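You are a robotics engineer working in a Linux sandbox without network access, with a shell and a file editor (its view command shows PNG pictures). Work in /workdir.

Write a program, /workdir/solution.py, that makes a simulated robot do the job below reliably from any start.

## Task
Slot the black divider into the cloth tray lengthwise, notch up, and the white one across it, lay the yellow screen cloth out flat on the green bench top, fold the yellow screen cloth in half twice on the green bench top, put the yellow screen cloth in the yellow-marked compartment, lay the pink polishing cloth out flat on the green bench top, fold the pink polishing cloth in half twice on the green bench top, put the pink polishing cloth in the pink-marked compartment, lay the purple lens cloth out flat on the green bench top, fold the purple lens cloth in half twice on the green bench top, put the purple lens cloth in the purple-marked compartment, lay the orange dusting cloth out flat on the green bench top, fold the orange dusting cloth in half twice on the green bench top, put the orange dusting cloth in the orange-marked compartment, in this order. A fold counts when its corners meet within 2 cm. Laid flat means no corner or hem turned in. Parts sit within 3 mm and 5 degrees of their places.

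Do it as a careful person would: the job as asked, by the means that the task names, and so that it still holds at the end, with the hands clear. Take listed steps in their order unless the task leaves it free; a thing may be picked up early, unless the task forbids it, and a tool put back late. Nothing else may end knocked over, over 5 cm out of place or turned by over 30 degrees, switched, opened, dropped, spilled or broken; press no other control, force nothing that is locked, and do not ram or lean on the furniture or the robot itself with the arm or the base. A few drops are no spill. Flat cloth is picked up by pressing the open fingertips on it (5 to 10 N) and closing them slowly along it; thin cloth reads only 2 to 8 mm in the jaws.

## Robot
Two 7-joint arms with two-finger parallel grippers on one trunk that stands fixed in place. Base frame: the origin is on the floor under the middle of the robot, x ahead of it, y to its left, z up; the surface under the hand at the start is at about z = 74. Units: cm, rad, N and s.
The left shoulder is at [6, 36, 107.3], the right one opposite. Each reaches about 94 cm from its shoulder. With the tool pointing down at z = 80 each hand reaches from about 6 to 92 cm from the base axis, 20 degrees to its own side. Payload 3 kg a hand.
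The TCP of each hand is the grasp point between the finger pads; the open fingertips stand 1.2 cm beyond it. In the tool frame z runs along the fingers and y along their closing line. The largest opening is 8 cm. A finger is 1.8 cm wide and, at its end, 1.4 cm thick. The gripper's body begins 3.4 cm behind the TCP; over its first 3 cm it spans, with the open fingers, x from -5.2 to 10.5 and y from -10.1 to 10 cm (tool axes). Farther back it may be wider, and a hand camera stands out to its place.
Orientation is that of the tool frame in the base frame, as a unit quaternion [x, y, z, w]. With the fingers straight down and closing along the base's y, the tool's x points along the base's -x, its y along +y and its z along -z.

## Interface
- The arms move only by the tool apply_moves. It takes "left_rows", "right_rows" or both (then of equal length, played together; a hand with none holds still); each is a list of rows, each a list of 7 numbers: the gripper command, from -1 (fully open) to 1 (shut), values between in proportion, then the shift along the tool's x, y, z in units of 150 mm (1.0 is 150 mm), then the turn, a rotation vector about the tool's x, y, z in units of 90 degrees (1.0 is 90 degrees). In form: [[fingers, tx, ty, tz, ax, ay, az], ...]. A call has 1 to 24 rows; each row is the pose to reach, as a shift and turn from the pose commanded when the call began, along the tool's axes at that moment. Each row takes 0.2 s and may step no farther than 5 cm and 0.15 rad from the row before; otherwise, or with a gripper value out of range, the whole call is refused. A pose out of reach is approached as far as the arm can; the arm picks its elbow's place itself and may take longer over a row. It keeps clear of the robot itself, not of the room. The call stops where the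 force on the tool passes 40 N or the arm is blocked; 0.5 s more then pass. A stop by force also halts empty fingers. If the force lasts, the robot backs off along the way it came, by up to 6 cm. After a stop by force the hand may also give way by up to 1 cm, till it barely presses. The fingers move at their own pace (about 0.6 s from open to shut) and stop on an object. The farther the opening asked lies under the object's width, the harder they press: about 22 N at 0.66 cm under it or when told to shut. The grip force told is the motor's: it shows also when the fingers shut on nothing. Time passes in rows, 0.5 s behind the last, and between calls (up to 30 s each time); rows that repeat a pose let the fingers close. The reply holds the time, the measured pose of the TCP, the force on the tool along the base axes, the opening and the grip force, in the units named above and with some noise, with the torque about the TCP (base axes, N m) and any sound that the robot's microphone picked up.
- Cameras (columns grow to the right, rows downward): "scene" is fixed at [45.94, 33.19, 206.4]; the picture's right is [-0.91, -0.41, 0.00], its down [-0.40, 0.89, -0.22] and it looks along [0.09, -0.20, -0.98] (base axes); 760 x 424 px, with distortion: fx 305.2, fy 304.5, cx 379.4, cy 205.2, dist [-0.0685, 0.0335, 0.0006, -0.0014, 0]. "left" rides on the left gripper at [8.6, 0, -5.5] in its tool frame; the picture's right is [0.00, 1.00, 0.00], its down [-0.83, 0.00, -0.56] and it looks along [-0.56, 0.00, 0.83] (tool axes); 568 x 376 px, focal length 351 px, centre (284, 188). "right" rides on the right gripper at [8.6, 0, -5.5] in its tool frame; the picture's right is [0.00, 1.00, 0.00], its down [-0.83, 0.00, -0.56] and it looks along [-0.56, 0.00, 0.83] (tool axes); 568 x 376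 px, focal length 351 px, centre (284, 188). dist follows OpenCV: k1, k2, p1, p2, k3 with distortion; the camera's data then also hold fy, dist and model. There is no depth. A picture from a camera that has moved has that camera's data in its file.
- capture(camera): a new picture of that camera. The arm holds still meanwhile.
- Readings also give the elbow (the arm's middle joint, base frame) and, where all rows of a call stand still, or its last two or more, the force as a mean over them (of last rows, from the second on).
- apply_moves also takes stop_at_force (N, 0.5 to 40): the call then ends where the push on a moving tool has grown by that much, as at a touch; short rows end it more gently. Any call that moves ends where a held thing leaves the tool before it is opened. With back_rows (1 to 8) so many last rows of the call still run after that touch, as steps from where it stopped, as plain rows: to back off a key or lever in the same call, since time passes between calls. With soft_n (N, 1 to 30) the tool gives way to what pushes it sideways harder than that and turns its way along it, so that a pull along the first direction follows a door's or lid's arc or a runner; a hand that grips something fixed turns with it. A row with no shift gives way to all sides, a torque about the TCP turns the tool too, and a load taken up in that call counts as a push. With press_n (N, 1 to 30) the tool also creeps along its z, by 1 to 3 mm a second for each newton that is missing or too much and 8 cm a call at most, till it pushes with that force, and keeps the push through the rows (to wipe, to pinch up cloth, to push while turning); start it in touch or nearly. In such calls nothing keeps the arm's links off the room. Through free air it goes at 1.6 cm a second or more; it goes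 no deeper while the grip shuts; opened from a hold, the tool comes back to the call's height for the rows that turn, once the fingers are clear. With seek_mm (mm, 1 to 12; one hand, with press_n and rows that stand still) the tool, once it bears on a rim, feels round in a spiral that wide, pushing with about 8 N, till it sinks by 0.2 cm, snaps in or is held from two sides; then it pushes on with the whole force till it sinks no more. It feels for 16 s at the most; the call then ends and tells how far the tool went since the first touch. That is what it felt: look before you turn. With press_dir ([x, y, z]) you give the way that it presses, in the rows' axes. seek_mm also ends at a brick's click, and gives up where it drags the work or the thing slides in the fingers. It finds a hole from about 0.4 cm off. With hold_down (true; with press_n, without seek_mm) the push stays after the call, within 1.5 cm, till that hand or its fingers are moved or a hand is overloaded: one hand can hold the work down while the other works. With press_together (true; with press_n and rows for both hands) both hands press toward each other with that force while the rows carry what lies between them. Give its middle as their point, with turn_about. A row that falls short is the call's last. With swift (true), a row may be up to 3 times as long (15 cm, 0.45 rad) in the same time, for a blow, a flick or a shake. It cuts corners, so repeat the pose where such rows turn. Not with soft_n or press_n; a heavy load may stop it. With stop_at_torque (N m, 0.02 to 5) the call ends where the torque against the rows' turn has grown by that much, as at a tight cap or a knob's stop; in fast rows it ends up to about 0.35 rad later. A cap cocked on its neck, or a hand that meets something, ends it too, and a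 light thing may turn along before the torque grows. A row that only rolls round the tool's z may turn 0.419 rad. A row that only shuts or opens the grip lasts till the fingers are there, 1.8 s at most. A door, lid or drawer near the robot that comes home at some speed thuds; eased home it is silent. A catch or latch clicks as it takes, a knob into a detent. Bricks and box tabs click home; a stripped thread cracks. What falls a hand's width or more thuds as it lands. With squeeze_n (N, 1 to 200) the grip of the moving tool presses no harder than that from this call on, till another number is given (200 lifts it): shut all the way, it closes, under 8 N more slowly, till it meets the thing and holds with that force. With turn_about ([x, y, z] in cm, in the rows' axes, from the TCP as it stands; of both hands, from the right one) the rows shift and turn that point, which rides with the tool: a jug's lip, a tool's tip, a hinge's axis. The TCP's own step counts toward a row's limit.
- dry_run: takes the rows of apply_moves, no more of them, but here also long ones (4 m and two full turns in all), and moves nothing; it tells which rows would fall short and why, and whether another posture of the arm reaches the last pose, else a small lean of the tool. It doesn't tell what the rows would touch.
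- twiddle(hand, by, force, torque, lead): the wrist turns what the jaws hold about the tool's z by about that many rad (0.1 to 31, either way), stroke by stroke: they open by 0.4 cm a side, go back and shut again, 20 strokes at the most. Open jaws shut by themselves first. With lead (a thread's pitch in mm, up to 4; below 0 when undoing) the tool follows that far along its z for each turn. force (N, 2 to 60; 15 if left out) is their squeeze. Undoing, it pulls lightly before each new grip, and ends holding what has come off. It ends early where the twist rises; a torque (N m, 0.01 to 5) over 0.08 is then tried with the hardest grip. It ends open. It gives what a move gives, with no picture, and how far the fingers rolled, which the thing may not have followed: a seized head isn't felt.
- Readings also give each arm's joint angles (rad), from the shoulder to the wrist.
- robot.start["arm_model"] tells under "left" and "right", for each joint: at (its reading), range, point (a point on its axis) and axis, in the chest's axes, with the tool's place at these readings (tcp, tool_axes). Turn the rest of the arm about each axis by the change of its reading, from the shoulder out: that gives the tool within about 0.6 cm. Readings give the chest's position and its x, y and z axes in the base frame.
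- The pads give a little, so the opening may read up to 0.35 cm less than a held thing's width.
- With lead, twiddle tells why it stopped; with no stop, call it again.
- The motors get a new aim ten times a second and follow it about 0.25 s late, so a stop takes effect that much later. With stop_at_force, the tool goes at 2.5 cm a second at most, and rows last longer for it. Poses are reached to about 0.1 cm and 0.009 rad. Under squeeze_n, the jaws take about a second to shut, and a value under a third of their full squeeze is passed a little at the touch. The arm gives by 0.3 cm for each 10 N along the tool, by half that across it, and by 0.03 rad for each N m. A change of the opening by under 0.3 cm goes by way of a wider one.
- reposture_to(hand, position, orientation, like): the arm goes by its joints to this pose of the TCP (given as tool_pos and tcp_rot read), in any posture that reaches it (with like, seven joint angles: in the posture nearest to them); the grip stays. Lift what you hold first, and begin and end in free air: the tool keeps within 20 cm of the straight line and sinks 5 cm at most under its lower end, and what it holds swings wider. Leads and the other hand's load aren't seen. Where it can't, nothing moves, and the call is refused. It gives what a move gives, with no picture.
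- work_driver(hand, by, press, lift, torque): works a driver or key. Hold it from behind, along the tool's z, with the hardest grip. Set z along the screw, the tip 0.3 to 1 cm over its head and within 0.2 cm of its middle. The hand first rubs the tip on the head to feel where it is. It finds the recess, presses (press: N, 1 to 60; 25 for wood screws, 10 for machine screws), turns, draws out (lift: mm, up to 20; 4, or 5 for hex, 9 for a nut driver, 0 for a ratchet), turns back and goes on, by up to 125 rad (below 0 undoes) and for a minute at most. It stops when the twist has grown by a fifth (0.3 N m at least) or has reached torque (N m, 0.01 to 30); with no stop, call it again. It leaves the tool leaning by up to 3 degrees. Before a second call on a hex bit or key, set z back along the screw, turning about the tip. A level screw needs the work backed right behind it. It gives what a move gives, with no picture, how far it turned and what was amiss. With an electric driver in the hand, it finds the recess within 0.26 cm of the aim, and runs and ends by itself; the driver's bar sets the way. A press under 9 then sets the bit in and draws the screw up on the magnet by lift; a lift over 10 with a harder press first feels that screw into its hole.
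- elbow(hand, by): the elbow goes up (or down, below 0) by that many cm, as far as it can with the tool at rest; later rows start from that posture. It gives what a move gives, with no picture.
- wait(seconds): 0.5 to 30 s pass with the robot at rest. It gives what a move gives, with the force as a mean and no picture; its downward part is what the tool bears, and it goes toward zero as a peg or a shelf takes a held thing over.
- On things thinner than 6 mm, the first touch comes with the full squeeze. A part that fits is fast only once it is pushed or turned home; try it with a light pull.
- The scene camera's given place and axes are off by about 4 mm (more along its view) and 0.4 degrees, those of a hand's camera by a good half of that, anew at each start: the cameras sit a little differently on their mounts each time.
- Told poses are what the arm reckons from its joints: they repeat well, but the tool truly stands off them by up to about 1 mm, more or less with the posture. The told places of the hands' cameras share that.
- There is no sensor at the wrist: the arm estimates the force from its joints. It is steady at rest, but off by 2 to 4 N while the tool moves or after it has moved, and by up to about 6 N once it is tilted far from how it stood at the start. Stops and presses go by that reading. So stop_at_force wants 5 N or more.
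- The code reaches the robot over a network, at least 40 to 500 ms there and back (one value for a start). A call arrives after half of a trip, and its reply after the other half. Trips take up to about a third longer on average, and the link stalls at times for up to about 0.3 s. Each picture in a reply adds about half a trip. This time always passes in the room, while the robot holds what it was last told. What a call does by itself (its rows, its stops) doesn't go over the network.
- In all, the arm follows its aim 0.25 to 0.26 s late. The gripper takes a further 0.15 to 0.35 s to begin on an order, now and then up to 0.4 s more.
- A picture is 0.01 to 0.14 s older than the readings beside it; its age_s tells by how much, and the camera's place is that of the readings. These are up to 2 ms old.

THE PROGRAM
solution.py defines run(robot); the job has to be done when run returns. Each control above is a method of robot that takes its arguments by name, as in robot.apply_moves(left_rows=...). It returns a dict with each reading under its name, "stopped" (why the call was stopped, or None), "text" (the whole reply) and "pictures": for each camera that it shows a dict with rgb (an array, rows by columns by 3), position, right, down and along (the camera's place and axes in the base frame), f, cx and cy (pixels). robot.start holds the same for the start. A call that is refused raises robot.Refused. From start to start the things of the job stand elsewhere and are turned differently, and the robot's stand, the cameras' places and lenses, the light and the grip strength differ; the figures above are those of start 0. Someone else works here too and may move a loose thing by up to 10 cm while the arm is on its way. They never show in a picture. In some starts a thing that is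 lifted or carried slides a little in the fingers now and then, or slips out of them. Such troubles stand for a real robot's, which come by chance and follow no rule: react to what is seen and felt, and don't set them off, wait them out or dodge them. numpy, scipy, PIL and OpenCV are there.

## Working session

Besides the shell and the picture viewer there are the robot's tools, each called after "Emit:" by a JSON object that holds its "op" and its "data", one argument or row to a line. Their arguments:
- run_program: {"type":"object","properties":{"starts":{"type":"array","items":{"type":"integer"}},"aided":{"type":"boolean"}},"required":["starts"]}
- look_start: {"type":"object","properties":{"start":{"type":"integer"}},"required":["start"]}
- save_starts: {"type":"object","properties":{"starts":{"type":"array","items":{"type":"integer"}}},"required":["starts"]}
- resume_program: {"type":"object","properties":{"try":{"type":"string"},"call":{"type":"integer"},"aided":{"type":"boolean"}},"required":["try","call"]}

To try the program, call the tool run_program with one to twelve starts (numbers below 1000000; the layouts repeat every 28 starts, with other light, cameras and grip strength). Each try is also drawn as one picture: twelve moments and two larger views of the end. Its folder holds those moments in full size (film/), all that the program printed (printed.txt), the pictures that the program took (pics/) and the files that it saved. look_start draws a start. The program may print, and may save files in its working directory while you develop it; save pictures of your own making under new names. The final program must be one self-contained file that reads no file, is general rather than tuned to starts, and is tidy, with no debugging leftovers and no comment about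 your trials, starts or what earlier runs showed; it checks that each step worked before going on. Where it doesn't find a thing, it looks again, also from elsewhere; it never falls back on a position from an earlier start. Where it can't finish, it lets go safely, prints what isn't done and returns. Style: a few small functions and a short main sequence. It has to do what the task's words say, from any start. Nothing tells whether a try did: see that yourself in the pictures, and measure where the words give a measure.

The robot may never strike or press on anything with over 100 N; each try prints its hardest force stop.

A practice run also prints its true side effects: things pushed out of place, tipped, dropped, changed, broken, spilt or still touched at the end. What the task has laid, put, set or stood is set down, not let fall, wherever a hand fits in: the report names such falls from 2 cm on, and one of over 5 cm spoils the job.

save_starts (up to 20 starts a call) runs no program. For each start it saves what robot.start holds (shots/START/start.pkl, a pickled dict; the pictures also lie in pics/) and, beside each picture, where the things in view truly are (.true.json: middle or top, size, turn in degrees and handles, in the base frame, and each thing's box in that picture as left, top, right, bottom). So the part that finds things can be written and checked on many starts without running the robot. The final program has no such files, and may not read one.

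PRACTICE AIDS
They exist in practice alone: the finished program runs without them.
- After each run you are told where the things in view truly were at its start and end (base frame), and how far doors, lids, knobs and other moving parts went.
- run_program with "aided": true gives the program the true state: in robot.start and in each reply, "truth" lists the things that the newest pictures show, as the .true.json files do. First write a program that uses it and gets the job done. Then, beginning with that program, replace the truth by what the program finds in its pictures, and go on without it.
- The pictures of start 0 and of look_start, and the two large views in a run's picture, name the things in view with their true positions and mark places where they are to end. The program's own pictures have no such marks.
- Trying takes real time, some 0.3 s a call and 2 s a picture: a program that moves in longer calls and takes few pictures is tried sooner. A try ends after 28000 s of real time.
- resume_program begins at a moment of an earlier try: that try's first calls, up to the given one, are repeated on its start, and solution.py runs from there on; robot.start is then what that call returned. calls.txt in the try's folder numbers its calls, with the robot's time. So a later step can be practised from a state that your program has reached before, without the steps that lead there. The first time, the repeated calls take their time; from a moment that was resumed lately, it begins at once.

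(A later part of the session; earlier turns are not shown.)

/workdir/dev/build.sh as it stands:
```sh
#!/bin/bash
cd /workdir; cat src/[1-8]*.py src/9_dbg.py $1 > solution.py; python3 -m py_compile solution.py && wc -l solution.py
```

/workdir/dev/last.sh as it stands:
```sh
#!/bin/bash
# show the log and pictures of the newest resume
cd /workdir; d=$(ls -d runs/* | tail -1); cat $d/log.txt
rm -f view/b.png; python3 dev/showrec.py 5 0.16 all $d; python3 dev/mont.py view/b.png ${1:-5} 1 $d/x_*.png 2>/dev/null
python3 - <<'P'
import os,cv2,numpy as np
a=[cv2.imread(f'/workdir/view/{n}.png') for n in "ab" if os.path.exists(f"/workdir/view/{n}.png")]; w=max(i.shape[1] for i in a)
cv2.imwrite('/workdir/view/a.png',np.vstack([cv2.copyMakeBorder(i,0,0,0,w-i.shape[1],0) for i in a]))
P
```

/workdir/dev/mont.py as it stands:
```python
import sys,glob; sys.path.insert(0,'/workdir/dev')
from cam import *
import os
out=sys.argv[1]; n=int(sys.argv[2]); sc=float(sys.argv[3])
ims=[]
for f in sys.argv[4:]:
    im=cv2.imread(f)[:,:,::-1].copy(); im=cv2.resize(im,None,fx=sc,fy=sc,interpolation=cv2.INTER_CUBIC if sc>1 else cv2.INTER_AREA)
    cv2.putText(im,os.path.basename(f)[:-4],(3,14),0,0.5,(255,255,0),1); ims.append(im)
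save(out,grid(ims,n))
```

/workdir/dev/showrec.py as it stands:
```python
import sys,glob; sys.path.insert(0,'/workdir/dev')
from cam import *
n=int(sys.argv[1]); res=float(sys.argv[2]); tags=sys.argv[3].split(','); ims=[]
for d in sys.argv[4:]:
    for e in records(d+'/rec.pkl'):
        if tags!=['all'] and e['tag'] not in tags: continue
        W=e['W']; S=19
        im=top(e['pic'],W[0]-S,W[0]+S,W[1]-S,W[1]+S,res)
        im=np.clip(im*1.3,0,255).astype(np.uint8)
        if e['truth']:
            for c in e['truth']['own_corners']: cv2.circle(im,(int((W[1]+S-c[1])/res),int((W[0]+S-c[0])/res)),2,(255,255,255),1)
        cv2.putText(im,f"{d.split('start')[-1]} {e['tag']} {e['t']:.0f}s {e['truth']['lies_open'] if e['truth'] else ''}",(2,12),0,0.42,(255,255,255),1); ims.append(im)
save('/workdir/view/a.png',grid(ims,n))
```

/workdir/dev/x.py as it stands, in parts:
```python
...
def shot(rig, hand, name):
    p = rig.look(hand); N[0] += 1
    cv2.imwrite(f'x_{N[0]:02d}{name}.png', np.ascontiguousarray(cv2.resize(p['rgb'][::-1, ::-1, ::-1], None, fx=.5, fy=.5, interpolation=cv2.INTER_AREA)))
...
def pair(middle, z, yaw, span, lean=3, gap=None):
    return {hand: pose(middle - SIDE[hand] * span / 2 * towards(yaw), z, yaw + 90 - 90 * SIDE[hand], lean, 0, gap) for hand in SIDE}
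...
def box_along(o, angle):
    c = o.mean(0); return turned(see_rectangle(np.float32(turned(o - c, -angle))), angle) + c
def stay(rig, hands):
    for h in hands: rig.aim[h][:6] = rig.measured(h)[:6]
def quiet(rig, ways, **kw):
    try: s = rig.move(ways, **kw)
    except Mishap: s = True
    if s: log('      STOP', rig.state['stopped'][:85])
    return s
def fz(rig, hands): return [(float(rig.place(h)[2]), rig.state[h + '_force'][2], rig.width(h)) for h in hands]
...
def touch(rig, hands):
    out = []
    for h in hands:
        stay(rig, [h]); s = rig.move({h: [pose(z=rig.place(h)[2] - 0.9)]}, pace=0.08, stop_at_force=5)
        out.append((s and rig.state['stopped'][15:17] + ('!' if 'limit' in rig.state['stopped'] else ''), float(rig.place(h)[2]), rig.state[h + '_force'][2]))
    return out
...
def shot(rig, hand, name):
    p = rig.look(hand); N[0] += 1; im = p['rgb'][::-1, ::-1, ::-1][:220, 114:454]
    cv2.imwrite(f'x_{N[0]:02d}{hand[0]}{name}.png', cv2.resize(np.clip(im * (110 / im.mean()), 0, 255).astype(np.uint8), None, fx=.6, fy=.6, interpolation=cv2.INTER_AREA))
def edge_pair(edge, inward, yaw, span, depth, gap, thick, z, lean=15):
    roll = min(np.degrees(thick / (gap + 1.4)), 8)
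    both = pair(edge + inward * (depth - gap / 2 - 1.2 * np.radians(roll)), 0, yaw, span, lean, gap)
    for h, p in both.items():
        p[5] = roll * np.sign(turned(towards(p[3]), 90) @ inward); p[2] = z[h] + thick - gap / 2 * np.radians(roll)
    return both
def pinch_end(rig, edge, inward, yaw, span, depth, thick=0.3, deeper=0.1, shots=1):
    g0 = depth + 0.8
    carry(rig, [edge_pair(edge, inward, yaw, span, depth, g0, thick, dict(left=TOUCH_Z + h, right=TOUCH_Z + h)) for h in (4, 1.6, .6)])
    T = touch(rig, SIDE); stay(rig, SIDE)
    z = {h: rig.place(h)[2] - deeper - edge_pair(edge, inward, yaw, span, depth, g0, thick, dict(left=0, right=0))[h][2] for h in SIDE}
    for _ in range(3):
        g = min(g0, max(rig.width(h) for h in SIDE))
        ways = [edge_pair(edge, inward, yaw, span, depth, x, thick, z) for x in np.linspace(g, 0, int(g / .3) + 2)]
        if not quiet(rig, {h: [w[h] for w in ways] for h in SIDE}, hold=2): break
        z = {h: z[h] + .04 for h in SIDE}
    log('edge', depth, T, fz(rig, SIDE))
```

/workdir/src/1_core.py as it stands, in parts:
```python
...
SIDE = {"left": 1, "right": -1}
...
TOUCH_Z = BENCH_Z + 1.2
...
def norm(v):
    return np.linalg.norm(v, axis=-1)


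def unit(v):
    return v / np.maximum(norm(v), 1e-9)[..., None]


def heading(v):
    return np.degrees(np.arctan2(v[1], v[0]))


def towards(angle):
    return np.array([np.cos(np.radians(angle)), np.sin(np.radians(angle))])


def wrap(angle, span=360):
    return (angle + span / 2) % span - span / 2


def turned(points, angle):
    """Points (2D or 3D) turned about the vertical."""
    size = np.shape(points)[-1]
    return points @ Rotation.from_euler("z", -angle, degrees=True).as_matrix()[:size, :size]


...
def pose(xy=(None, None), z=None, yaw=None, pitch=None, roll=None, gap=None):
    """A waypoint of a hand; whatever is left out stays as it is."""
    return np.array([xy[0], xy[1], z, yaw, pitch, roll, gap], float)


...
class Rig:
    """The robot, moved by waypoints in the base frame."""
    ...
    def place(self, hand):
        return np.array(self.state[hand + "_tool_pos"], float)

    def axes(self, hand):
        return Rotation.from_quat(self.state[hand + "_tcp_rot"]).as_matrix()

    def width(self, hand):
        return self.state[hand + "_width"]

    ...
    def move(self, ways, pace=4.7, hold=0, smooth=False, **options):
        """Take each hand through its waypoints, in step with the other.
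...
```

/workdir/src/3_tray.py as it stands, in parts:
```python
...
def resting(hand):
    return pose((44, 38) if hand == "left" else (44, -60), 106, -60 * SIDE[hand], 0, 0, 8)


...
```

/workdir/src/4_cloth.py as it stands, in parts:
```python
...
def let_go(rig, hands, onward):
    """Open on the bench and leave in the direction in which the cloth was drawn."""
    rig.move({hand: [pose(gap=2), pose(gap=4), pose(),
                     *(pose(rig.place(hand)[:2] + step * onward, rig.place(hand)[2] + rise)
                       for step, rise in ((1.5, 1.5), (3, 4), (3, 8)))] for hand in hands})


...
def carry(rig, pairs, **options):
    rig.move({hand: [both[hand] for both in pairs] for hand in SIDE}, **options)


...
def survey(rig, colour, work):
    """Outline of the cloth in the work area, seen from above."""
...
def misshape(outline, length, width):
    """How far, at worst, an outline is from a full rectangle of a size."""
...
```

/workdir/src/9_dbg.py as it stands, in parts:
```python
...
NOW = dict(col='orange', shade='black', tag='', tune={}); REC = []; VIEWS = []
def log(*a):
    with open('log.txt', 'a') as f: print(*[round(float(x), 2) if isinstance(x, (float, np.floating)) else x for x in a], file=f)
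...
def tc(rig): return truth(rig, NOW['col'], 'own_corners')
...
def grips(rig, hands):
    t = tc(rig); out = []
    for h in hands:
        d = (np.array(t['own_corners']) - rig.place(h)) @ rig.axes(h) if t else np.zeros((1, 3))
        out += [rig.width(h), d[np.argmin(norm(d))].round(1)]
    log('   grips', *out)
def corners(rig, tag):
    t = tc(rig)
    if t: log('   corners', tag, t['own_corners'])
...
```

View /workdir/view/a.png

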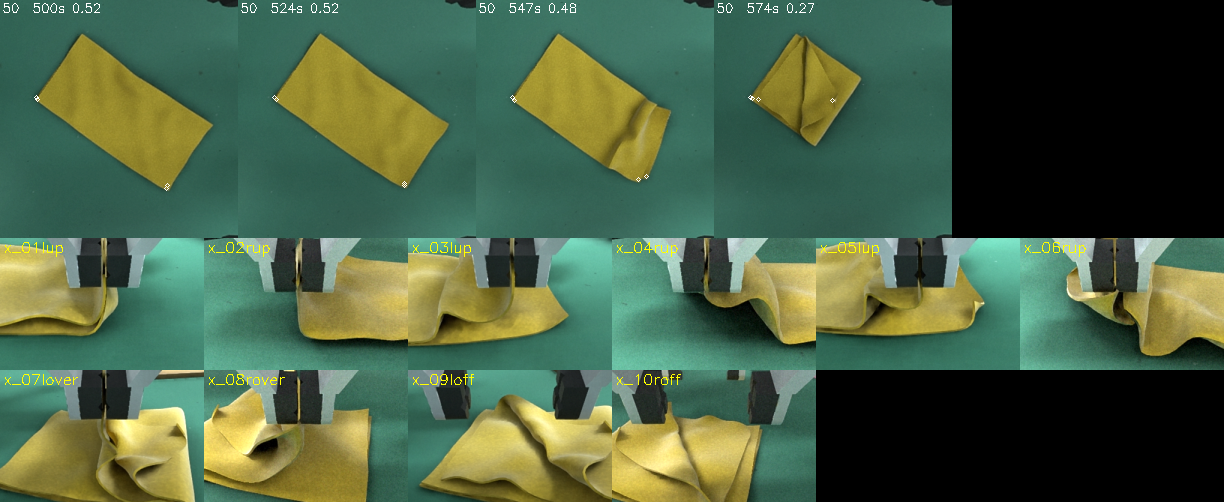

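```bash
cd /workdir; grep -E "^56[1-9]" runs/025_start50/trace.txt | cut -c1-270
cat > dev/m2.py <<'E'
def run(robot):
    rig = Rig(robot); NOW['col'] = 'yellow'; work = np.array([48, 13.])
    try:
        for k, (depth, thick, inset) in enumerate([(1.7, .12, 1.6), (1.7, .12, 1.6), (2.2, .12, 1.6), (2.2, .12, 1.6), (2.2, 0, 1.6), (2.2, 0, 1.6), (2.8, .12, 1.6), (2.8, .12, 1.6)]):
            C = np.array(tc(rig)['own_corners']); low, far, top = (1, 2, 0) if k % 2 == 0 else (2, 1, 3)
            u = unit(C[far, :2] - C[low, :2]); yaw = wrap(heading(u) + 90, 180); edge = C[low, :2] + (inset + 5) * towards(yaw)
            at = lambda gap, z: edge_pair(edge, u, yaw, 10, depth, gap, thick, dict(left=z, right=z))['left']
            g0 = depth + 0.8
            rig.move({'left': [at(g0, TOUCH_Z + h) for h in (4, 1.6, .7)]})
            T = touch(rig, ['left']); rig.stay('left'); z = rig.place('left')[2] - .12 - at(g0, 0)[2]
            for a, b in ((g0, depth - .7), (depth - .7, 0)):
                for _ in range(3):
                    if not quiet(rig, {'left': [at(g, z) for g in np.linspace(min(a, rig.width('left')), b, 6)]}, hold=1): break
                    z += .05
                shot(rig, 'left', '')
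            F = fz(rig, ['left'])
            rig.move({'left': [pose(rig.place('left')[:2] + .5 * u, TOUCH_Z + 2.5)]}, pace=1.5); shot(rig, 'left', '')
            D = (np.array(tc(rig)['own_corners']) - rig.place('left')) @ rig.axes('left')
            log(depth, thick, T, F, rig.width('left'), 'low', D[low].round(1), 'top', D[top].round(1))
            rig.move({'left': [at(0, TOUCH_Z + .7)]}, pace=1.5); let_go(rig, ['left'], -u)
        o = survey(rig, 'yellow', work)
    except Exception:
        log(traceback.format_exc())
E
bash dev/build.sh "dev/x.py dev/m2.py"
```

```text
561.8 l [ 40.47   8.7   78.09 -21.27  14.71   0.07   0.19] F[-2.1  0.3 -0.5] q[-0.88 -1.28  1.93  2.53  1.87  0.93 -0.71] r [ 50.1    5.07  78.2  159.01  15.14  -0.35   0.12] F[ 1.3 -0.1 -2. ] q[ 0.25  0.74  0.47  1.89 -0.13  0.71 -2.04] {} 
566.2 l [ 47.87  19.26  80.38 -20.69  15.08  -0.05   0.19] F[-2.2 -0.1  0.7] q[-1.11 -1.52  1.81  2.56  1.96  1.24 -0.95] r [ 58.12  16.41  79.48 158.97  14.96  -0.03   0.12] F[-1.   0.3 -0.5] q[ 0.74  1.04 -0.01  1.14  0.27  1.09 -2.18] {} 
568.6 l [ 49.    20.91  80.11 -21.17  15.2    0.03   3.98] F[-2.3 -0.5 -0.7] q[-1.15 -1.63  1.8   2.55  2.01  1.33 -0.97] r [ 58.93  17.62  80.88 159.26  15.25   0.34   4.03] F[-0.5 -0.8 -0.3] q[ 0.74  1.09 -0.01  1.01  0.26  1.18 -2.16] {} 
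1025 solution.py
```

Emit:
{"op": "resume_program", "data": {
  "try": "022_start50",
  "call": 206,
  "aided": true
}}

```text
start 50: the program ran to its end; ended at 621 s after 82 calls; force stops 0; side effects: none; picture: runs/026_start50/film.png
truly, at the start (base frame, cm): black divider middle [69.1, -6.8, 76.5], turned -100.0 degrees; white divider middle [74.2, -7.7, 76.5], turned -100.0 degrees; yellow screen cloth middle [35.2, 27.4, 75.7], its own corners [[38.9, 26.5, 74.1], [34.3, 35.1, 74.1], [31.3, 21.8, 74.6], [36.6, 16.1, 74.2]], 22% lying open; green bench top top [63.0, 2.5, 74.0], turned 90.0 degrees; yellow-marked compartment top [36.3, -22.8, 74.4], turned -90.0 degrees; pink polishing cloth middle [37.8, 51.6, 75.8], its own corners [[39.9, 44.9, 74.1], [32.3, 53.0, 74.1], [33.4, 63.5, 74.1], [42.4, 48.2, 74.2]], 38% lying open; pink-marked compartment top [53.7, -22.8, 74.4], turned -90.0 degrees; purple lens cloth middle [60.9, 49.3, 75.3], its own corners [[62.4, 53.9, 74.1], [57.9, 59.3, 74.1], [47.7, 52.9, 74.8], [59.2, 43.7, 74.1]], 42% lying open; purple-marked compartment top [36.3, -39.2, 74.4], turned -90.0 degrees; orange dusting cloth middle [66.6, 24.5, 75.9], its own corners [[62.3, 18.2, 75.2], [57.8, 25.1, 74.1], [61.3, 23.1, 77.9], [78.6, 26.3, 74.1]], 26% lying open; orange-marked compartment top [53.7, -39.2, 74.4], turned -90.0 degrees; cloth tray middle [45.0, -31.0, 76.0], turned -90.0 degrees; divider stand middle [71.6, -7.3, 75.0], turned -100.0 degrees
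truly, at the end (base frame, cm): black divider middle [45.1, -30.9, 76.1], turned 180.0 degrees; white divider middle [45.1, -30.9, 76.1], turned -90.0 degrees; yellow screen cloth middle [48.0, 13.6, 74.6], its own corners [[37.9, 11.8, 76.4], [39.5, 11.4, 75.9], [51.3, 25.7, 74.7], [47.9, 24.0, 75.6]], 45% lying open; green bench top top [63.0, 2.5, 74.0], turned 90.0 degrees; yellow-marked compartment top [36.4, -22.7, 74.4], turned -90.0 degrees; pink polishing cloth middle [37.8, 51.6, 75.8], its own corners [[39.9, 44.9, 74.1], [32.3, 53.0, 74.1], [33.4, 63.5, 74.1], [42.4, 48.2, 74.2]], 38% lying open; pink-marked compartment top [53.8, -22.7, 74.4], turned -90.0 degrees; purple lens cloth middle [60.9, 49.3, 75.3], its own corners [[62.4, 53.9, 74.1], [57.9, 59.3, 74.1], [47.7, 52.9, 74.8], [59.2, 43.7, 74.1]], 42% lying open; orange dusting cloth middle [82.4, 34.6, 76.3], its own corners [[77.9, 30.0, 75.0], [72.8, 35.2, 74.1], [77.1, 35.2, 79.5], [92.5, 36.5, 74.1]], 21% lying open; cloth tray middle [45.1, -30.9, 76.0], turned -90.0 degrees; divider stand middle [71.7, -7.3, 75.0], turned -100.0 degrees
```

```bash
cd /workdir && bash dev/last.sh 6
```

```text
1.7 0.12 [('9 ', 75.64, 1.4)] [(75.63, 4.3, 0.19)] 0.19 low [1.6 0.  0.2] top [ 0.8 -0.  -0.2]
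1.7 0.12 [('8 ', 75.63, 0.7)] [(75.63, 4.0, 0.12)] 0.12 low [2.4 2.3 2.5] top [1.3 0.  0.1]
2.2 0.12 [('8 ', 75.63, 1.7)] [(75.61, 10.8, 0.26)] 0.24 low [ 0.9 -0.   0.1] top [ 2.4  0.2 -0.6]
2.2 0.12 [('6 ', 75.65, 0.8)] [(75.66, 3.7, 0.19)] 0.19 low [2.2 2.7 2.5] top [ 2.   0.  -0.8]
2.2 0 [('6 ', 75.68, 1.9)] [(75.66, 4.2, 0.34)] 0.29 low [ 0.4 -0.1 -0.1] top [ 3.2  0.1 -0.9]
2.2 0 [('8 ', 75.7, 0.7)] [(75.68, 5.8, 0.17)] 0.17 low [2.4 2.7 2.7] top [-0.4 -0.  -0.1]
2.8 0.12 [('6 ', 75.82, 2.3)] [(75.76, 1.8, 0.29)] 0.29 low [ 1.  -0.1 -0.1] top [ 1.6 -0.3 -2. ]
2.8 0.12 [('9 ', 75.65, 2.6)] [(75.69, 6.8, 0.41)] 0.22 low [1.7 3.  1.8] top [ 1.5 -0.  -0.8]
 survey yellow  t 620.7 area 275 (0.45, 76.8) [ 1.7  3.9 15.1 15.8 18.6 19.4]
```

View /workdir/view/a.png

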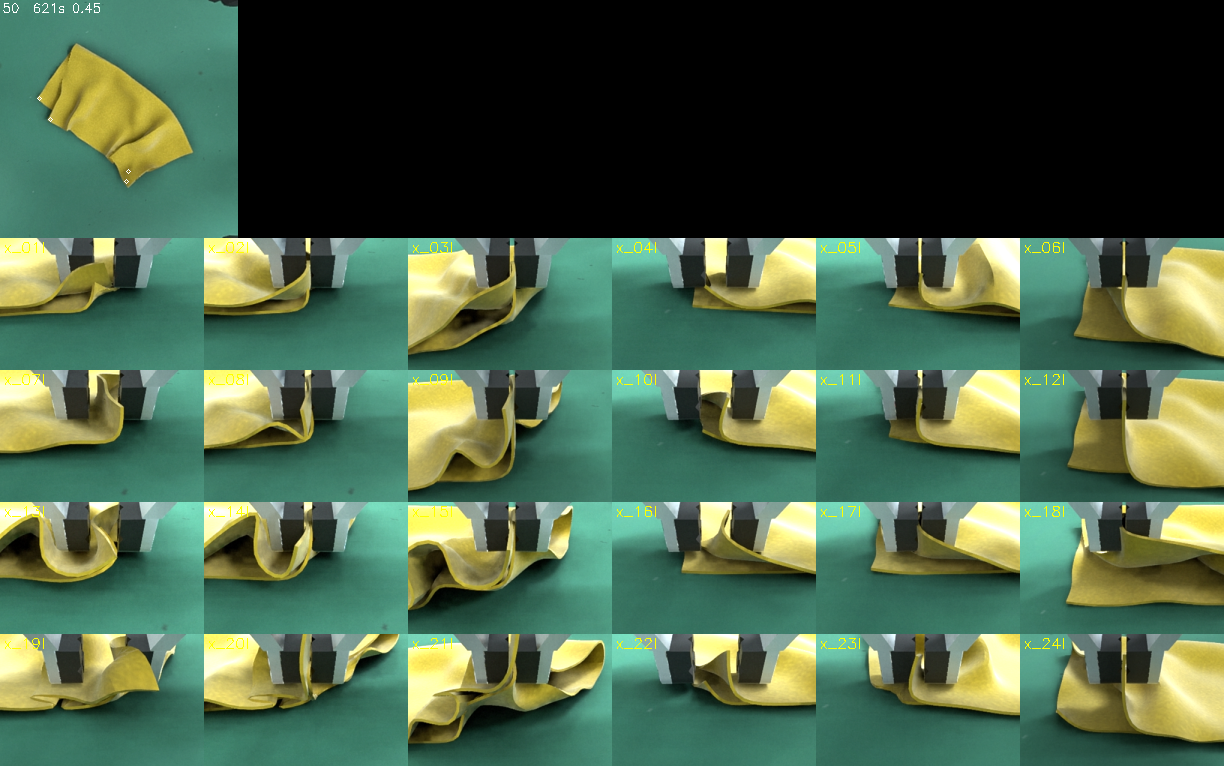

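```bash
cd /workdir
cat > dev/m2.py <<'E'
def run(robot):
    rig = Rig(robot); NOW['col'] = 'yellow'; work = np.array([48, 13.])
    try:
        rig.move({'left': [resting('left')]})
        for k, (force, lean, along, across) in enumerate([(10, 0, .5, 6), (18, 0, .5, 6), (18, 15, .5, 6), (27, 0, .5, 6), (27, 15, .5, 6)]):
            C = np.array(tc(rig)['own_corners'])[:, :2]; u = unit(C[2] - C[1]); v = turned(u, -90)
            xy = C[1] + along * (C[2] - C[1]) + across * v; yaw = heading(-v) % 360
            rig.move({'right': [pose(xy, TOUCH_Z + h, yaw, lean, 0, 4.5) for h in (6, 1.8, .8)]})
            T = touch(rig, ['right']); rig.stay('right')
            for _ in range(3):
                if not quiet(rig, {'right': [pose()] * 6 + [pose(gap=g) for g in np.linspace(rig.width('right'), 0, 12)]}, hold=1, press_n=force): break
            F = fz(rig, ['right']); rig.stay('right')
            D = (np.array(tc(rig)['own_corners'])[:, :2] - C) @ u
            rig.move({'right': [pose(z=TOUCH_Z + 3)]}, pace=1.5); shot(rig, 'right', '')
            log(force, lean, T, F, rig.width('right'), 'top', D[0] - D[3], 'low', D[1] - D[2], np.array(tc(rig)['own_corners'])[:, 2])
            rig.move({'right': [pose(z=TOUCH_Z + .45 + lean / 75)]}, pace=1); quiet(rig, {'right': [pose(gap=g) for g in (1, 2, 3, 4, 5, 6, 7, 8, 8)] + [pose(z=TOUCH_Z + 5)]}); shot(rig, 'right', '')
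        o = survey(rig, 'yellow', work)
    except Exception:
        log(traceback.format_exc())
E
bash dev/build.sh "dev/x.py dev/m2.py"
```

```text
1021 solution.py
```

Emit:
{"op": "resume_program", "data": {
  "try": "022_start50",
  "call": 206,
  "aided": true
}}

```text
start 50: the program ran to its end; ended at 600 s after 43 calls; force stops 0; side effects: none; picture: runs/027_start50/film.png
truly, at the start (base frame, cm): black divider middle [69.1, -6.8, 76.5], turned -100.0 degrees; white divider middle [74.2, -7.7, 76.5], turned -100.0 degrees; yellow screen cloth middle [35.2, 27.4, 75.7], its own corners [[38.9, 26.5, 74.1], [34.3, 35.1, 74.1], [31.3, 21.8, 74.6], [36.6, 16.1, 74.2]], 22% lying open; green bench top top [63.0, 2.5, 74.0], turned 90.0 degrees; yellow-marked compartment top [36.3, -22.8, 74.4], turned -90.0 degrees; pink polishing cloth middle [37.8, 51.6, 75.8], its own corners [[39.9, 44.9, 74.1], [32.3, 53.0, 74.1], [33.4, 63.5, 74.1], [42.4, 48.2, 74.2]], 38% lying open; pink-marked compartment top [53.7, -22.8, 74.4], turned -90.0 degrees; purple lens cloth middle [60.9, 49.3, 75.3], its own corners [[62.4, 53.9, 74.1], [57.9, 59.3, 74.1], [47.7, 52.9, 74.8], [59.2, 43.7, 74.1]], 42% lying open; purple-marked compartment top [36.3, -39.2, 74.4], turned -90.0 degrees; orange dusting cloth middle [66.6, 24.5, 75.9], its own corners [[62.3, 18.2, 75.2], [57.8, 25.1, 74.1], [61.3, 23.1, 77.9], [78.6, 26.3, 74.1]], 26% lying open; orange-marked compartment top [53.7, -39.2, 74.4], turned -90.0 degrees; cloth tray middle [45.0, -31.0, 76.0], turned -90.0 degrees; divider stand middle [71.6, -7.3, 75.0], turned -100.0 degrees
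truly, at the end (base frame, cm): black divider middle [45.1, -30.9, 76.1], turned 180.0 degrees; white divider middle [45.1, -30.9, 76.1], turned -90.0 degrees; yellow screen cloth middle [48.3, 12.7, 74.7], its own corners [[39.2, 15.0, 74.1], [38.1, 5.0, 74.8], [51.4, 26.1, 74.2], [45.1, 19.7, 74.7]], 43% lying open; green bench top top [63.0, 2.5, 74.0], turned 90.0 degrees; yellow-marked compartment top [36.4, -22.7, 74.4], turned -90.0 degrees; pink polishing cloth middle [37.8, 51.6, 75.8], its own corners [[39.9, 44.9, 74.1], [32.3, 53.0, 74.1], [33.4, 63.5, 74.1], [42.4, 48.2, 74.2]], 38% lying open; pink-marked compartment top [53.8, -22.7, 74.4], turned -90.0 degrees; purple lens cloth middle [60.9, 49.3, 75.3], its own corners [[62.4, 53.9, 74.1], [57.9, 59.3, 74.1], [47.7, 52.9, 74.8], [59.2, 43.7, 74.1]], 42% lying open; orange dusting cloth middle [82.4, 34.6, 76.3], its own corners [[77.9, 30.0, 75.0], [72.8, 35.2, 74.1], [77.1, 35.2, 79.5], [92.5, 36.5, 74.1]], 21% lying open; cloth tray middle [45.1, -30.9, 76.0], turned -90.0 degrees; divider stand middle [71.7, -7.3, 75.0], turned -100.0 degrees
```

```bash
cd /workdir && bash dev/last.sh 6
```

```text
10 0 [('12', 75.4, 0.7)] [(75.32, 9.9, 0.24)] 0.24 top 3.55 low 0.06 [74.3 74.7 74.2 74.9]
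   !! 536.8 {'right': 1.01084123382458} 
18 0 [('12', 75.42, -0.7)] [(75.35, 17.6, 0.24)] 0.24 top 3.05 low -0.11 [74.4 74.7 74.2 75. ]
   !! 551.5 {'right': 1.071540946487814} 
18 15 [('11', 75.58, 0.9)] [(75.53, 18.2, 0.24)] 0.24 top 2.99 low 0.05 [74.4 74.8 74.2 74.9]
   !! 571.8 {'right': 1.4816882263148365} 
27 0 [('11', 75.51, 0.4)] [(75.41, 25.9, 0.43)] 0.31 top 2.22 low -0.03 [74.1 74.7 74.2 74.8]
   !! 591.5 {'right': 1.3122118731363523} 
27 15 [('9 ', 75.64, 0.1)] [(75.55, 28.7, 0.82)] 0.36 top 0.2 low -0.08 [74.1 74.8 74.2 74.6]
 survey yellow  t 599.2 area 261 (0.43, 78.0) [ 7.6  9.  10.1 16.3 16.5 24.9]
```

View /workdir/view/a.png

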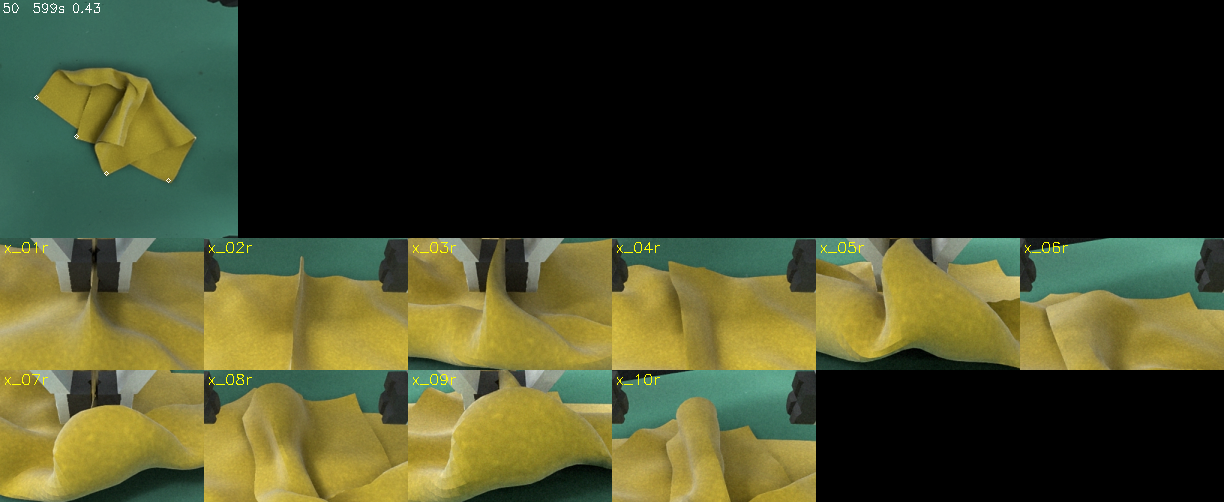

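```bash
cd /workdir
python3 - <<'P'
s=open('dev/x.py').read()
s=s.replace("np.linspace(g, 0, int(g / .3) + 2)]","np.linspace(g, 0.03, int(g / .34) + 1)]")
open('dev/x.py','w').write(s)
P
cat > dev/m2.py <<'E'
def elbow(rig):
    for h in SIDE:
        q = rig.state[h + '_joint angles']
        if abs(q[2]) > .8:
            t = rig.state['t']; rig.state = rig.robot.elbow(hand=h, by=30); log('elbow', h, q, rig.state[h + '_joint angles'], rig.state['t'] - t)
def run(robot):
    rig = Rig(robot); NOW['col'] = 'yellow'; work = np.array([48, 13.])
    try:
        for k, depth in enumerate((3.7,)):
            o = survey(rig, 'yellow', work)
            nl, nr, fr, fl = box_along(o, -35); over = -(nl + fl - nr - fr) / 2; u = unit(over)
            l, r = nl + 2 * unit(fl - nl), fl - 1.2 * unit(fl - nl)
            edge = (l + r) / 2; span = norm(l - r); yaw = heading(r - l)
            carry(rig, [pair(edge, TOUCH_Z + 12, yaw, span + 8, 15, 4)]); elbow(rig)
            pinch_end(rig, edge, u, yaw, span, depth, thick=.33, deeper=.15)
            shot(rig, 'left', 'p'); shot(rig, 'right', 'p')
            m = edge + depth * u
            carry(rig, [pair(m + u, TOUCH_Z + 3, yaw, span, 15)], pace=1.5)
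            grips(rig, SIDE); corners(rig, 'up'); shot(rig, 'left', 'up'); shot(rig, 'right', 'up')
        run_ = norm(over) - 2 * depth
        carry(rig, [pair(m + a * u, TOUCH_Z + h, yaw, span, 15) for a, h in ((.3 * run_, 7), (.55 * run_, 7.5), (.8 * run_, 5.5), (run_ - .5, 3))], pace=2)
        grips(rig, SIDE); corners(rig, 'over'); shot(rig, 'left', 'over'); shot(rig, 'right', 'over')
        let_go(rig, SIDE, u); shot(rig, 'left', 'off'); shot(rig, 'right', 'off')
        carry(rig, [pair(work, TOUCH_Z + 14, yaw, span + 14, 15, 4)])
        o = survey(rig, 'yellow', work); misshape(o, 12.5, 12.5)
    except Exception:
        log(traceback.format_exc())
E
bash dev/build.sh "dev/x.py dev/m2.py"
```

```text
1029 solution.py
```

Emit:
{"op": "resume_program", "data": {
  "try": "022_start50",
  "call": 206,
  "aided": true
}}

```text
start 50: the program ran to its end; ended at 531 s after 23 calls; force stops 0; side effects: none; picture: runs/028_start50/film.png
truly, at the start (base frame, cm): black divider middle [69.1, -6.8, 76.5], turned -100.0 degrees; white divider middle [74.2, -7.7, 76.5], turned -100.0 degrees; yellow screen cloth middle [35.2, 27.4, 75.7], its own corners [[38.9, 26.5, 74.1], [34.3, 35.1, 74.1], [31.3, 21.8, 74.6], [36.6, 16.1, 74.2]], 22% lying open; green bench top top [63.0, 2.5, 74.0], turned 90.0 degrees; yellow-marked compartment top [36.3, -22.8, 74.4], turned -90.0 degrees; pink polishing cloth middle [37.8, 51.6, 75.8], its own corners [[39.9, 44.9, 74.1], [32.3, 53.0, 74.1], [33.4, 63.5, 74.1], [42.4, 48.2, 74.2]], 38% lying open; pink-marked compartment top [53.7, -22.8, 74.4], turned -90.0 degrees; purple lens cloth middle [60.9, 49.3, 75.3], its own corners [[62.4, 53.9, 74.1], [57.9, 59.3, 74.1], [47.7, 52.9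, 74.8], [59.2, 43.7, 74.1]], 42% lying open; purple-marked compartment top [36.3, -39.2, 74.4], turned -90.0 degrees; orange dusting cloth middle [66.6, 24.5, 75.9], its own corners [[62.3, 18.2, 75.2], [57.8, 25.1, 74.1], [61.3, 23.1, 77.9], [78.6, 26.3, 74.1]], 26% lying open; orange-marked compartment top [53.7, -39.2, 74.4], turned -90.0 degrees; cloth tray middle [45.0, -31.0, 76.0], turned -90.0 degrees; divider stand middle [71.6, -7.3, 75.0], turned -100.0 degrees
truly, at the end (base frame, cm): black divider middle [45.1, -30.9, 76.1], turned 180.0 degrees; white divider middle [45.1, -30.9, 76.1], turned -90.0 degrees; yellow screen cloth middle [44.4, 6.7, 74.8], its own corners [[36.8, 5.6, 74.4], [37.4, 5.0, 74.3], [38.0, 8.8, 76.2], [36.3, 3.9, 74.1]], 26% lying open; green bench top top [63.0, 2.5, 74.0], turned 90.0 degrees; yellow-marked compartment top [36.4, -22.7, 74.4], turned -90.0 degrees; pink polishing cloth middle [37.8, 51.6, 75.8], its own corners [[39.9, 44.9, 74.1], [32.3, 53.0, 74.1], [33.4, 63.5, 74.1], [42.4, 48.2, 74.2]], 38% lying open; pink-marked compartment top [53.8, -22.7, 74.4], turned -90.0 degrees; purple lens cloth middle [60.9, 49.3, 75.3], its own corners [[62.4, 53.9, 74.1], [57.9, 59.3, 74.1], [47.7, 52.9, 74.8], [59.2, 43.7, 74.1]], 42% lying open; orange dusting cloth middle [82.4, 34.6, 76.3], its own corners [[77.9, 30.0, 75.0], [72.8, 35.2, 74.1], [77.1, 35.2, 79.5], [92.5, 36.5, 74.1]], 21% lying open; cloth tray middle [45.1, -30.9, 76.0], turned -90.0 degrees; divider stand middle [71.7, -7.3, 75.0], turned -100.0 degrees
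```

```bash
cd /workdir && bash dev/last.sh 6
```

```text
 survey yellow  t 499.5 area 323 (0.52, 75.4) [ 0.6  0.8 24.9 25.1 25.2 25.4]
edge 3.7 [('9 ', 75.6, 0.5), (False, 75.48, 1.7)] [(75.68, 3.4, 0.26), (75.5, 2.2, 0.14)]
   grips 0.26 [ 0.5  0.  -0.9] 0.14 [-10.   0.   2.]
   corners up [[36.9, 5.8, 74.6], [37.5, 5.2, 74.5], [49.1, 21.9, 76.8], [49.4, 21.7, 78.8]]
   grips 0.26 [ 0.5  0.  -0.9] 0.14 [-9.8 -0.   1.8]
   corners over [[36.8, 5.6, 74.5], [37.4, 5.0, 74.4], [39.7, 8.6, 76.9], [40.1, 8.3, 78.9]]
 survey yellow  t 531.0 area 156 (0.26, 78.6) [0.9 1.6 1.8 3.9 4.3 5.6]
  shape [13.34 12.52 11.09 13.54] blunt 1.57 ragged 0.99
```

View /workdir/view/a.png

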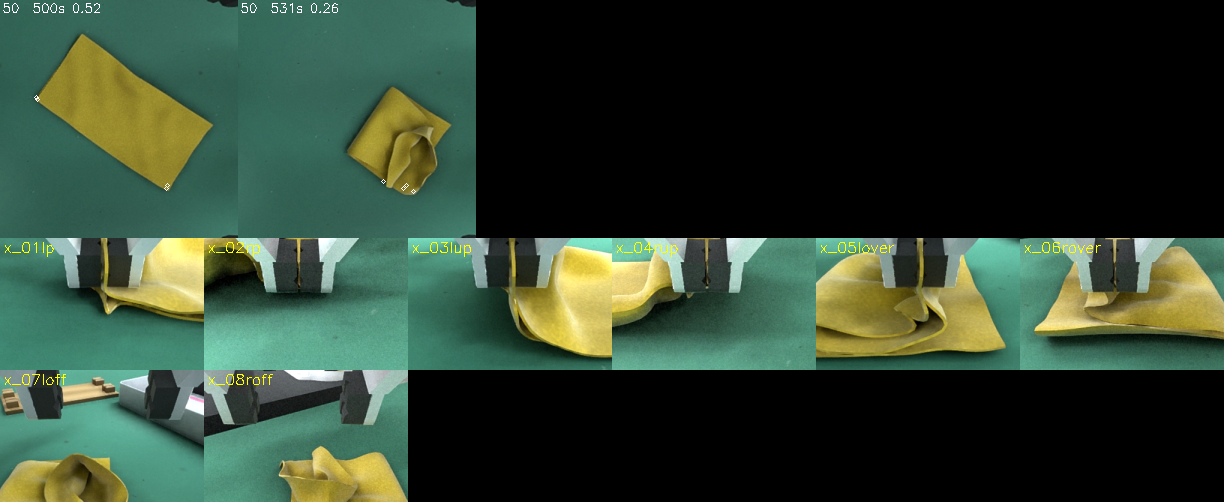

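```bash
cd /workdir
python3 - <<'P'
s=open('dev/m2.py').read()
s=s.replace("enumerate((3.7,))","enumerate((3.5,))").replace("fl - 1.2 * unit","fl - 2.2 * unit")
s=s.replace("(.8 * run_, 5.5), (run_ - .5, 3))","(.8 * run_, 5), (run_ - 1, 2.2), (run_ - .7, 1.1))")
s=s.replace("let_go(rig, SIDE, u); shot","""carry(rig, [pair(m + (run_ - .7 + a) * u, TOUCH_Z + 1.1, yaw, span, 15, g) for a, g in ((0, 1), (0, 2), (.5, 3), (1, 4), (1.5, 5), (2, 5), (2.5, 5))], pace=2)
        shot(rig, 'left', 'open'); shot(rig, 'right', 'open'); corners(rig, 'open')
        carry(rig, [pair(m + (run_ - .7 + a) * u, TOUCH_Z + h, yaw, span, 15, 5) for a, h in ((8, 1.1), (8, 1.1), (8.5, 4))], pace=1); corners(rig, 'swept')
        shot""")
open('dev/m2.py','w').write(s)
P
bash dev/build.sh "dev/x.py dev/m2.py"
```

```text
1032 solution.py
```

Emit:
{"op": "resume_program", "data": {
  "try": "022_start50",
  "call": 206,
  "aided": true
}}

```text
start 50: the program ran to its end; ended at 535 s after 24 calls; force stops 0; side effects: none; picture: runs/029_start50/film.png
truly, at the start (base frame, cm): black divider middle [69.1, -6.8, 76.5], turned -100.0 degrees; white divider middle [74.2, -7.7, 76.5], turned -100.0 degrees; yellow screen cloth middle [35.2, 27.4, 75.7], its own corners [[38.9, 26.5, 74.1], [34.3, 35.1, 74.1], [31.3, 21.8, 74.6], [36.6, 16.1, 74.2]], 22% lying open; green bench top top [63.0, 2.5, 74.0], turned 90.0 degrees; yellow-marked compartment top [36.3, -22.8, 74.4], turned -90.0 degrees; pink polishing cloth middle [37.8, 51.6, 75.8], its own corners [[39.9, 44.9, 74.1], [32.3, 53.0, 74.1], [33.4, 63.5, 74.1], [42.4, 48.2, 74.2]], 38% lying open; pink-marked compartment top [53.7, -22.8, 74.4], turned -90.0 degrees; purple lens cloth middle [60.9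, 49.3, 75.3], its own corners [[62.4, 53.9, 74.1], [57.9, 59.3, 74.1], [47.7, 52.9, 74.8], [59.2, 43.7, 74.1]], 42% lying open; purple-marked compartment top [36.3, -39.2, 74.4], turned -90.0 degrees; orange dusting cloth middle [66.6, 24.5, 75.9], its own corners [[62.3, 18.2, 75.2], [57.8, 25.1, 74.1], [61.3, 23.1, 77.9], [78.6, 26.3, 74.1]], 26% lying open; orange-marked compartment top [53.7, -39.2, 74.4], turned -90.0 degrees; cloth tray middle [45.0, -31.0, 76.0], turned -90.0 degrees; divider stand middle [71.6, -7.3, 75.0], turned -100.0 degrees
truly, at the end (base frame, cm): black divider middle [45.1, -30.9, 76.1], turned 180.0 degrees; white divider middle [45.1, -30.9, 76.1], turned -90.0 degrees; yellow screen cloth middle [44.5, 6.1, 74.5], its own corners [[36.9, 5.2, 74.3], [37.4, 5.3, 74.1], [36.3, 3.7, 75.9], [36.0, 3.6, 74.9]], 28% lying open; green bench top top [63.0, 2.5, 74.0], turned 90.0 degrees; yellow-marked compartment top [36.4, -22.7, 74.4], turned -90.0 degrees; pink polishing cloth middle [37.8, 51.6, 75.8], its own corners [[39.9, 44.9, 74.1], [32.3, 53.0, 74.1], [33.4, 63.5, 74.1], [42.4, 48.2, 74.2]], 38% lying open; pink-marked compartment top [53.8, -22.7, 74.4], turned -90.0 degrees; purple lens cloth middle [60.9, 49.3, 75.3], its own corners [[62.4, 53.9, 74.1], [57.9, 59.3, 74.1], [47.7, 52.9, 74.8], [59.2, 43.7, 74.1]], 42% lying open; orange dusting cloth middle [82.4, 34.6, 76.3], its own corners [[77.9, 30.0, 75.0], [72.8, 35.2, 74.1], [77.1, 35.2, 79.5], [92.5, 36.5, 74.1]], 21% lying open; cloth tray middle [45.1, -30.9, 76.0], turned -90.0 degrees; divider stand middle [71.7, -7.3, 75.0], turned -100.0 degrees
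```

```bash
cd /workdir && bash dev/last.sh 6
```

```text
 survey yellow  t 499.5 area 323 (0.52, 75.4) [ 0.6  0.8 24.9 25.1 25.2 25.4]
edge 3.5 [('8 ', 75.62, -0.1), ('10', 75.53, 0.4)] [(75.62, 1.8, 0.48), (75.58, 1.0, 0.22)]
   grips 0.48 [2.  0.2 0.6] 0.22 [-9.2 -0.1  4. ]
   corners up [[37.0, 5.5, 74.7], [37.5, 5.3, 74.5], [49.0, 22.4, 76.6], [48.8, 22.7, 77.1]]
   grips 0.5 [1.8 0.2 0.6] 0.22 [-9.1  0.1  4.1]
   corners over [[37.0, 5.4, 74.7], [37.5, 5.3, 74.5], [39.5, 8.7, 74.9], [39.3, 8.9, 75.3]]
   corners open [[37.0, 5.3, 74.6], [37.4, 5.3, 74.4], [39.1, 7.7, 76.1], [38.2, 6.5, 76.0]]
   corners swept [[36.9, 5.2, 74.3], [37.4, 5.3, 74.1], [36.3, 3.7, 75.9], [36.0, 3.6, 74.9]]
 survey yellow  t 535.1 area 169 (0.28, 75.9) [0.5 1.  1.9 2.3 2.3 2.6]
  shape [13.28 12.81 13.29 12.87] blunt 0.71 ragged 0.56
```

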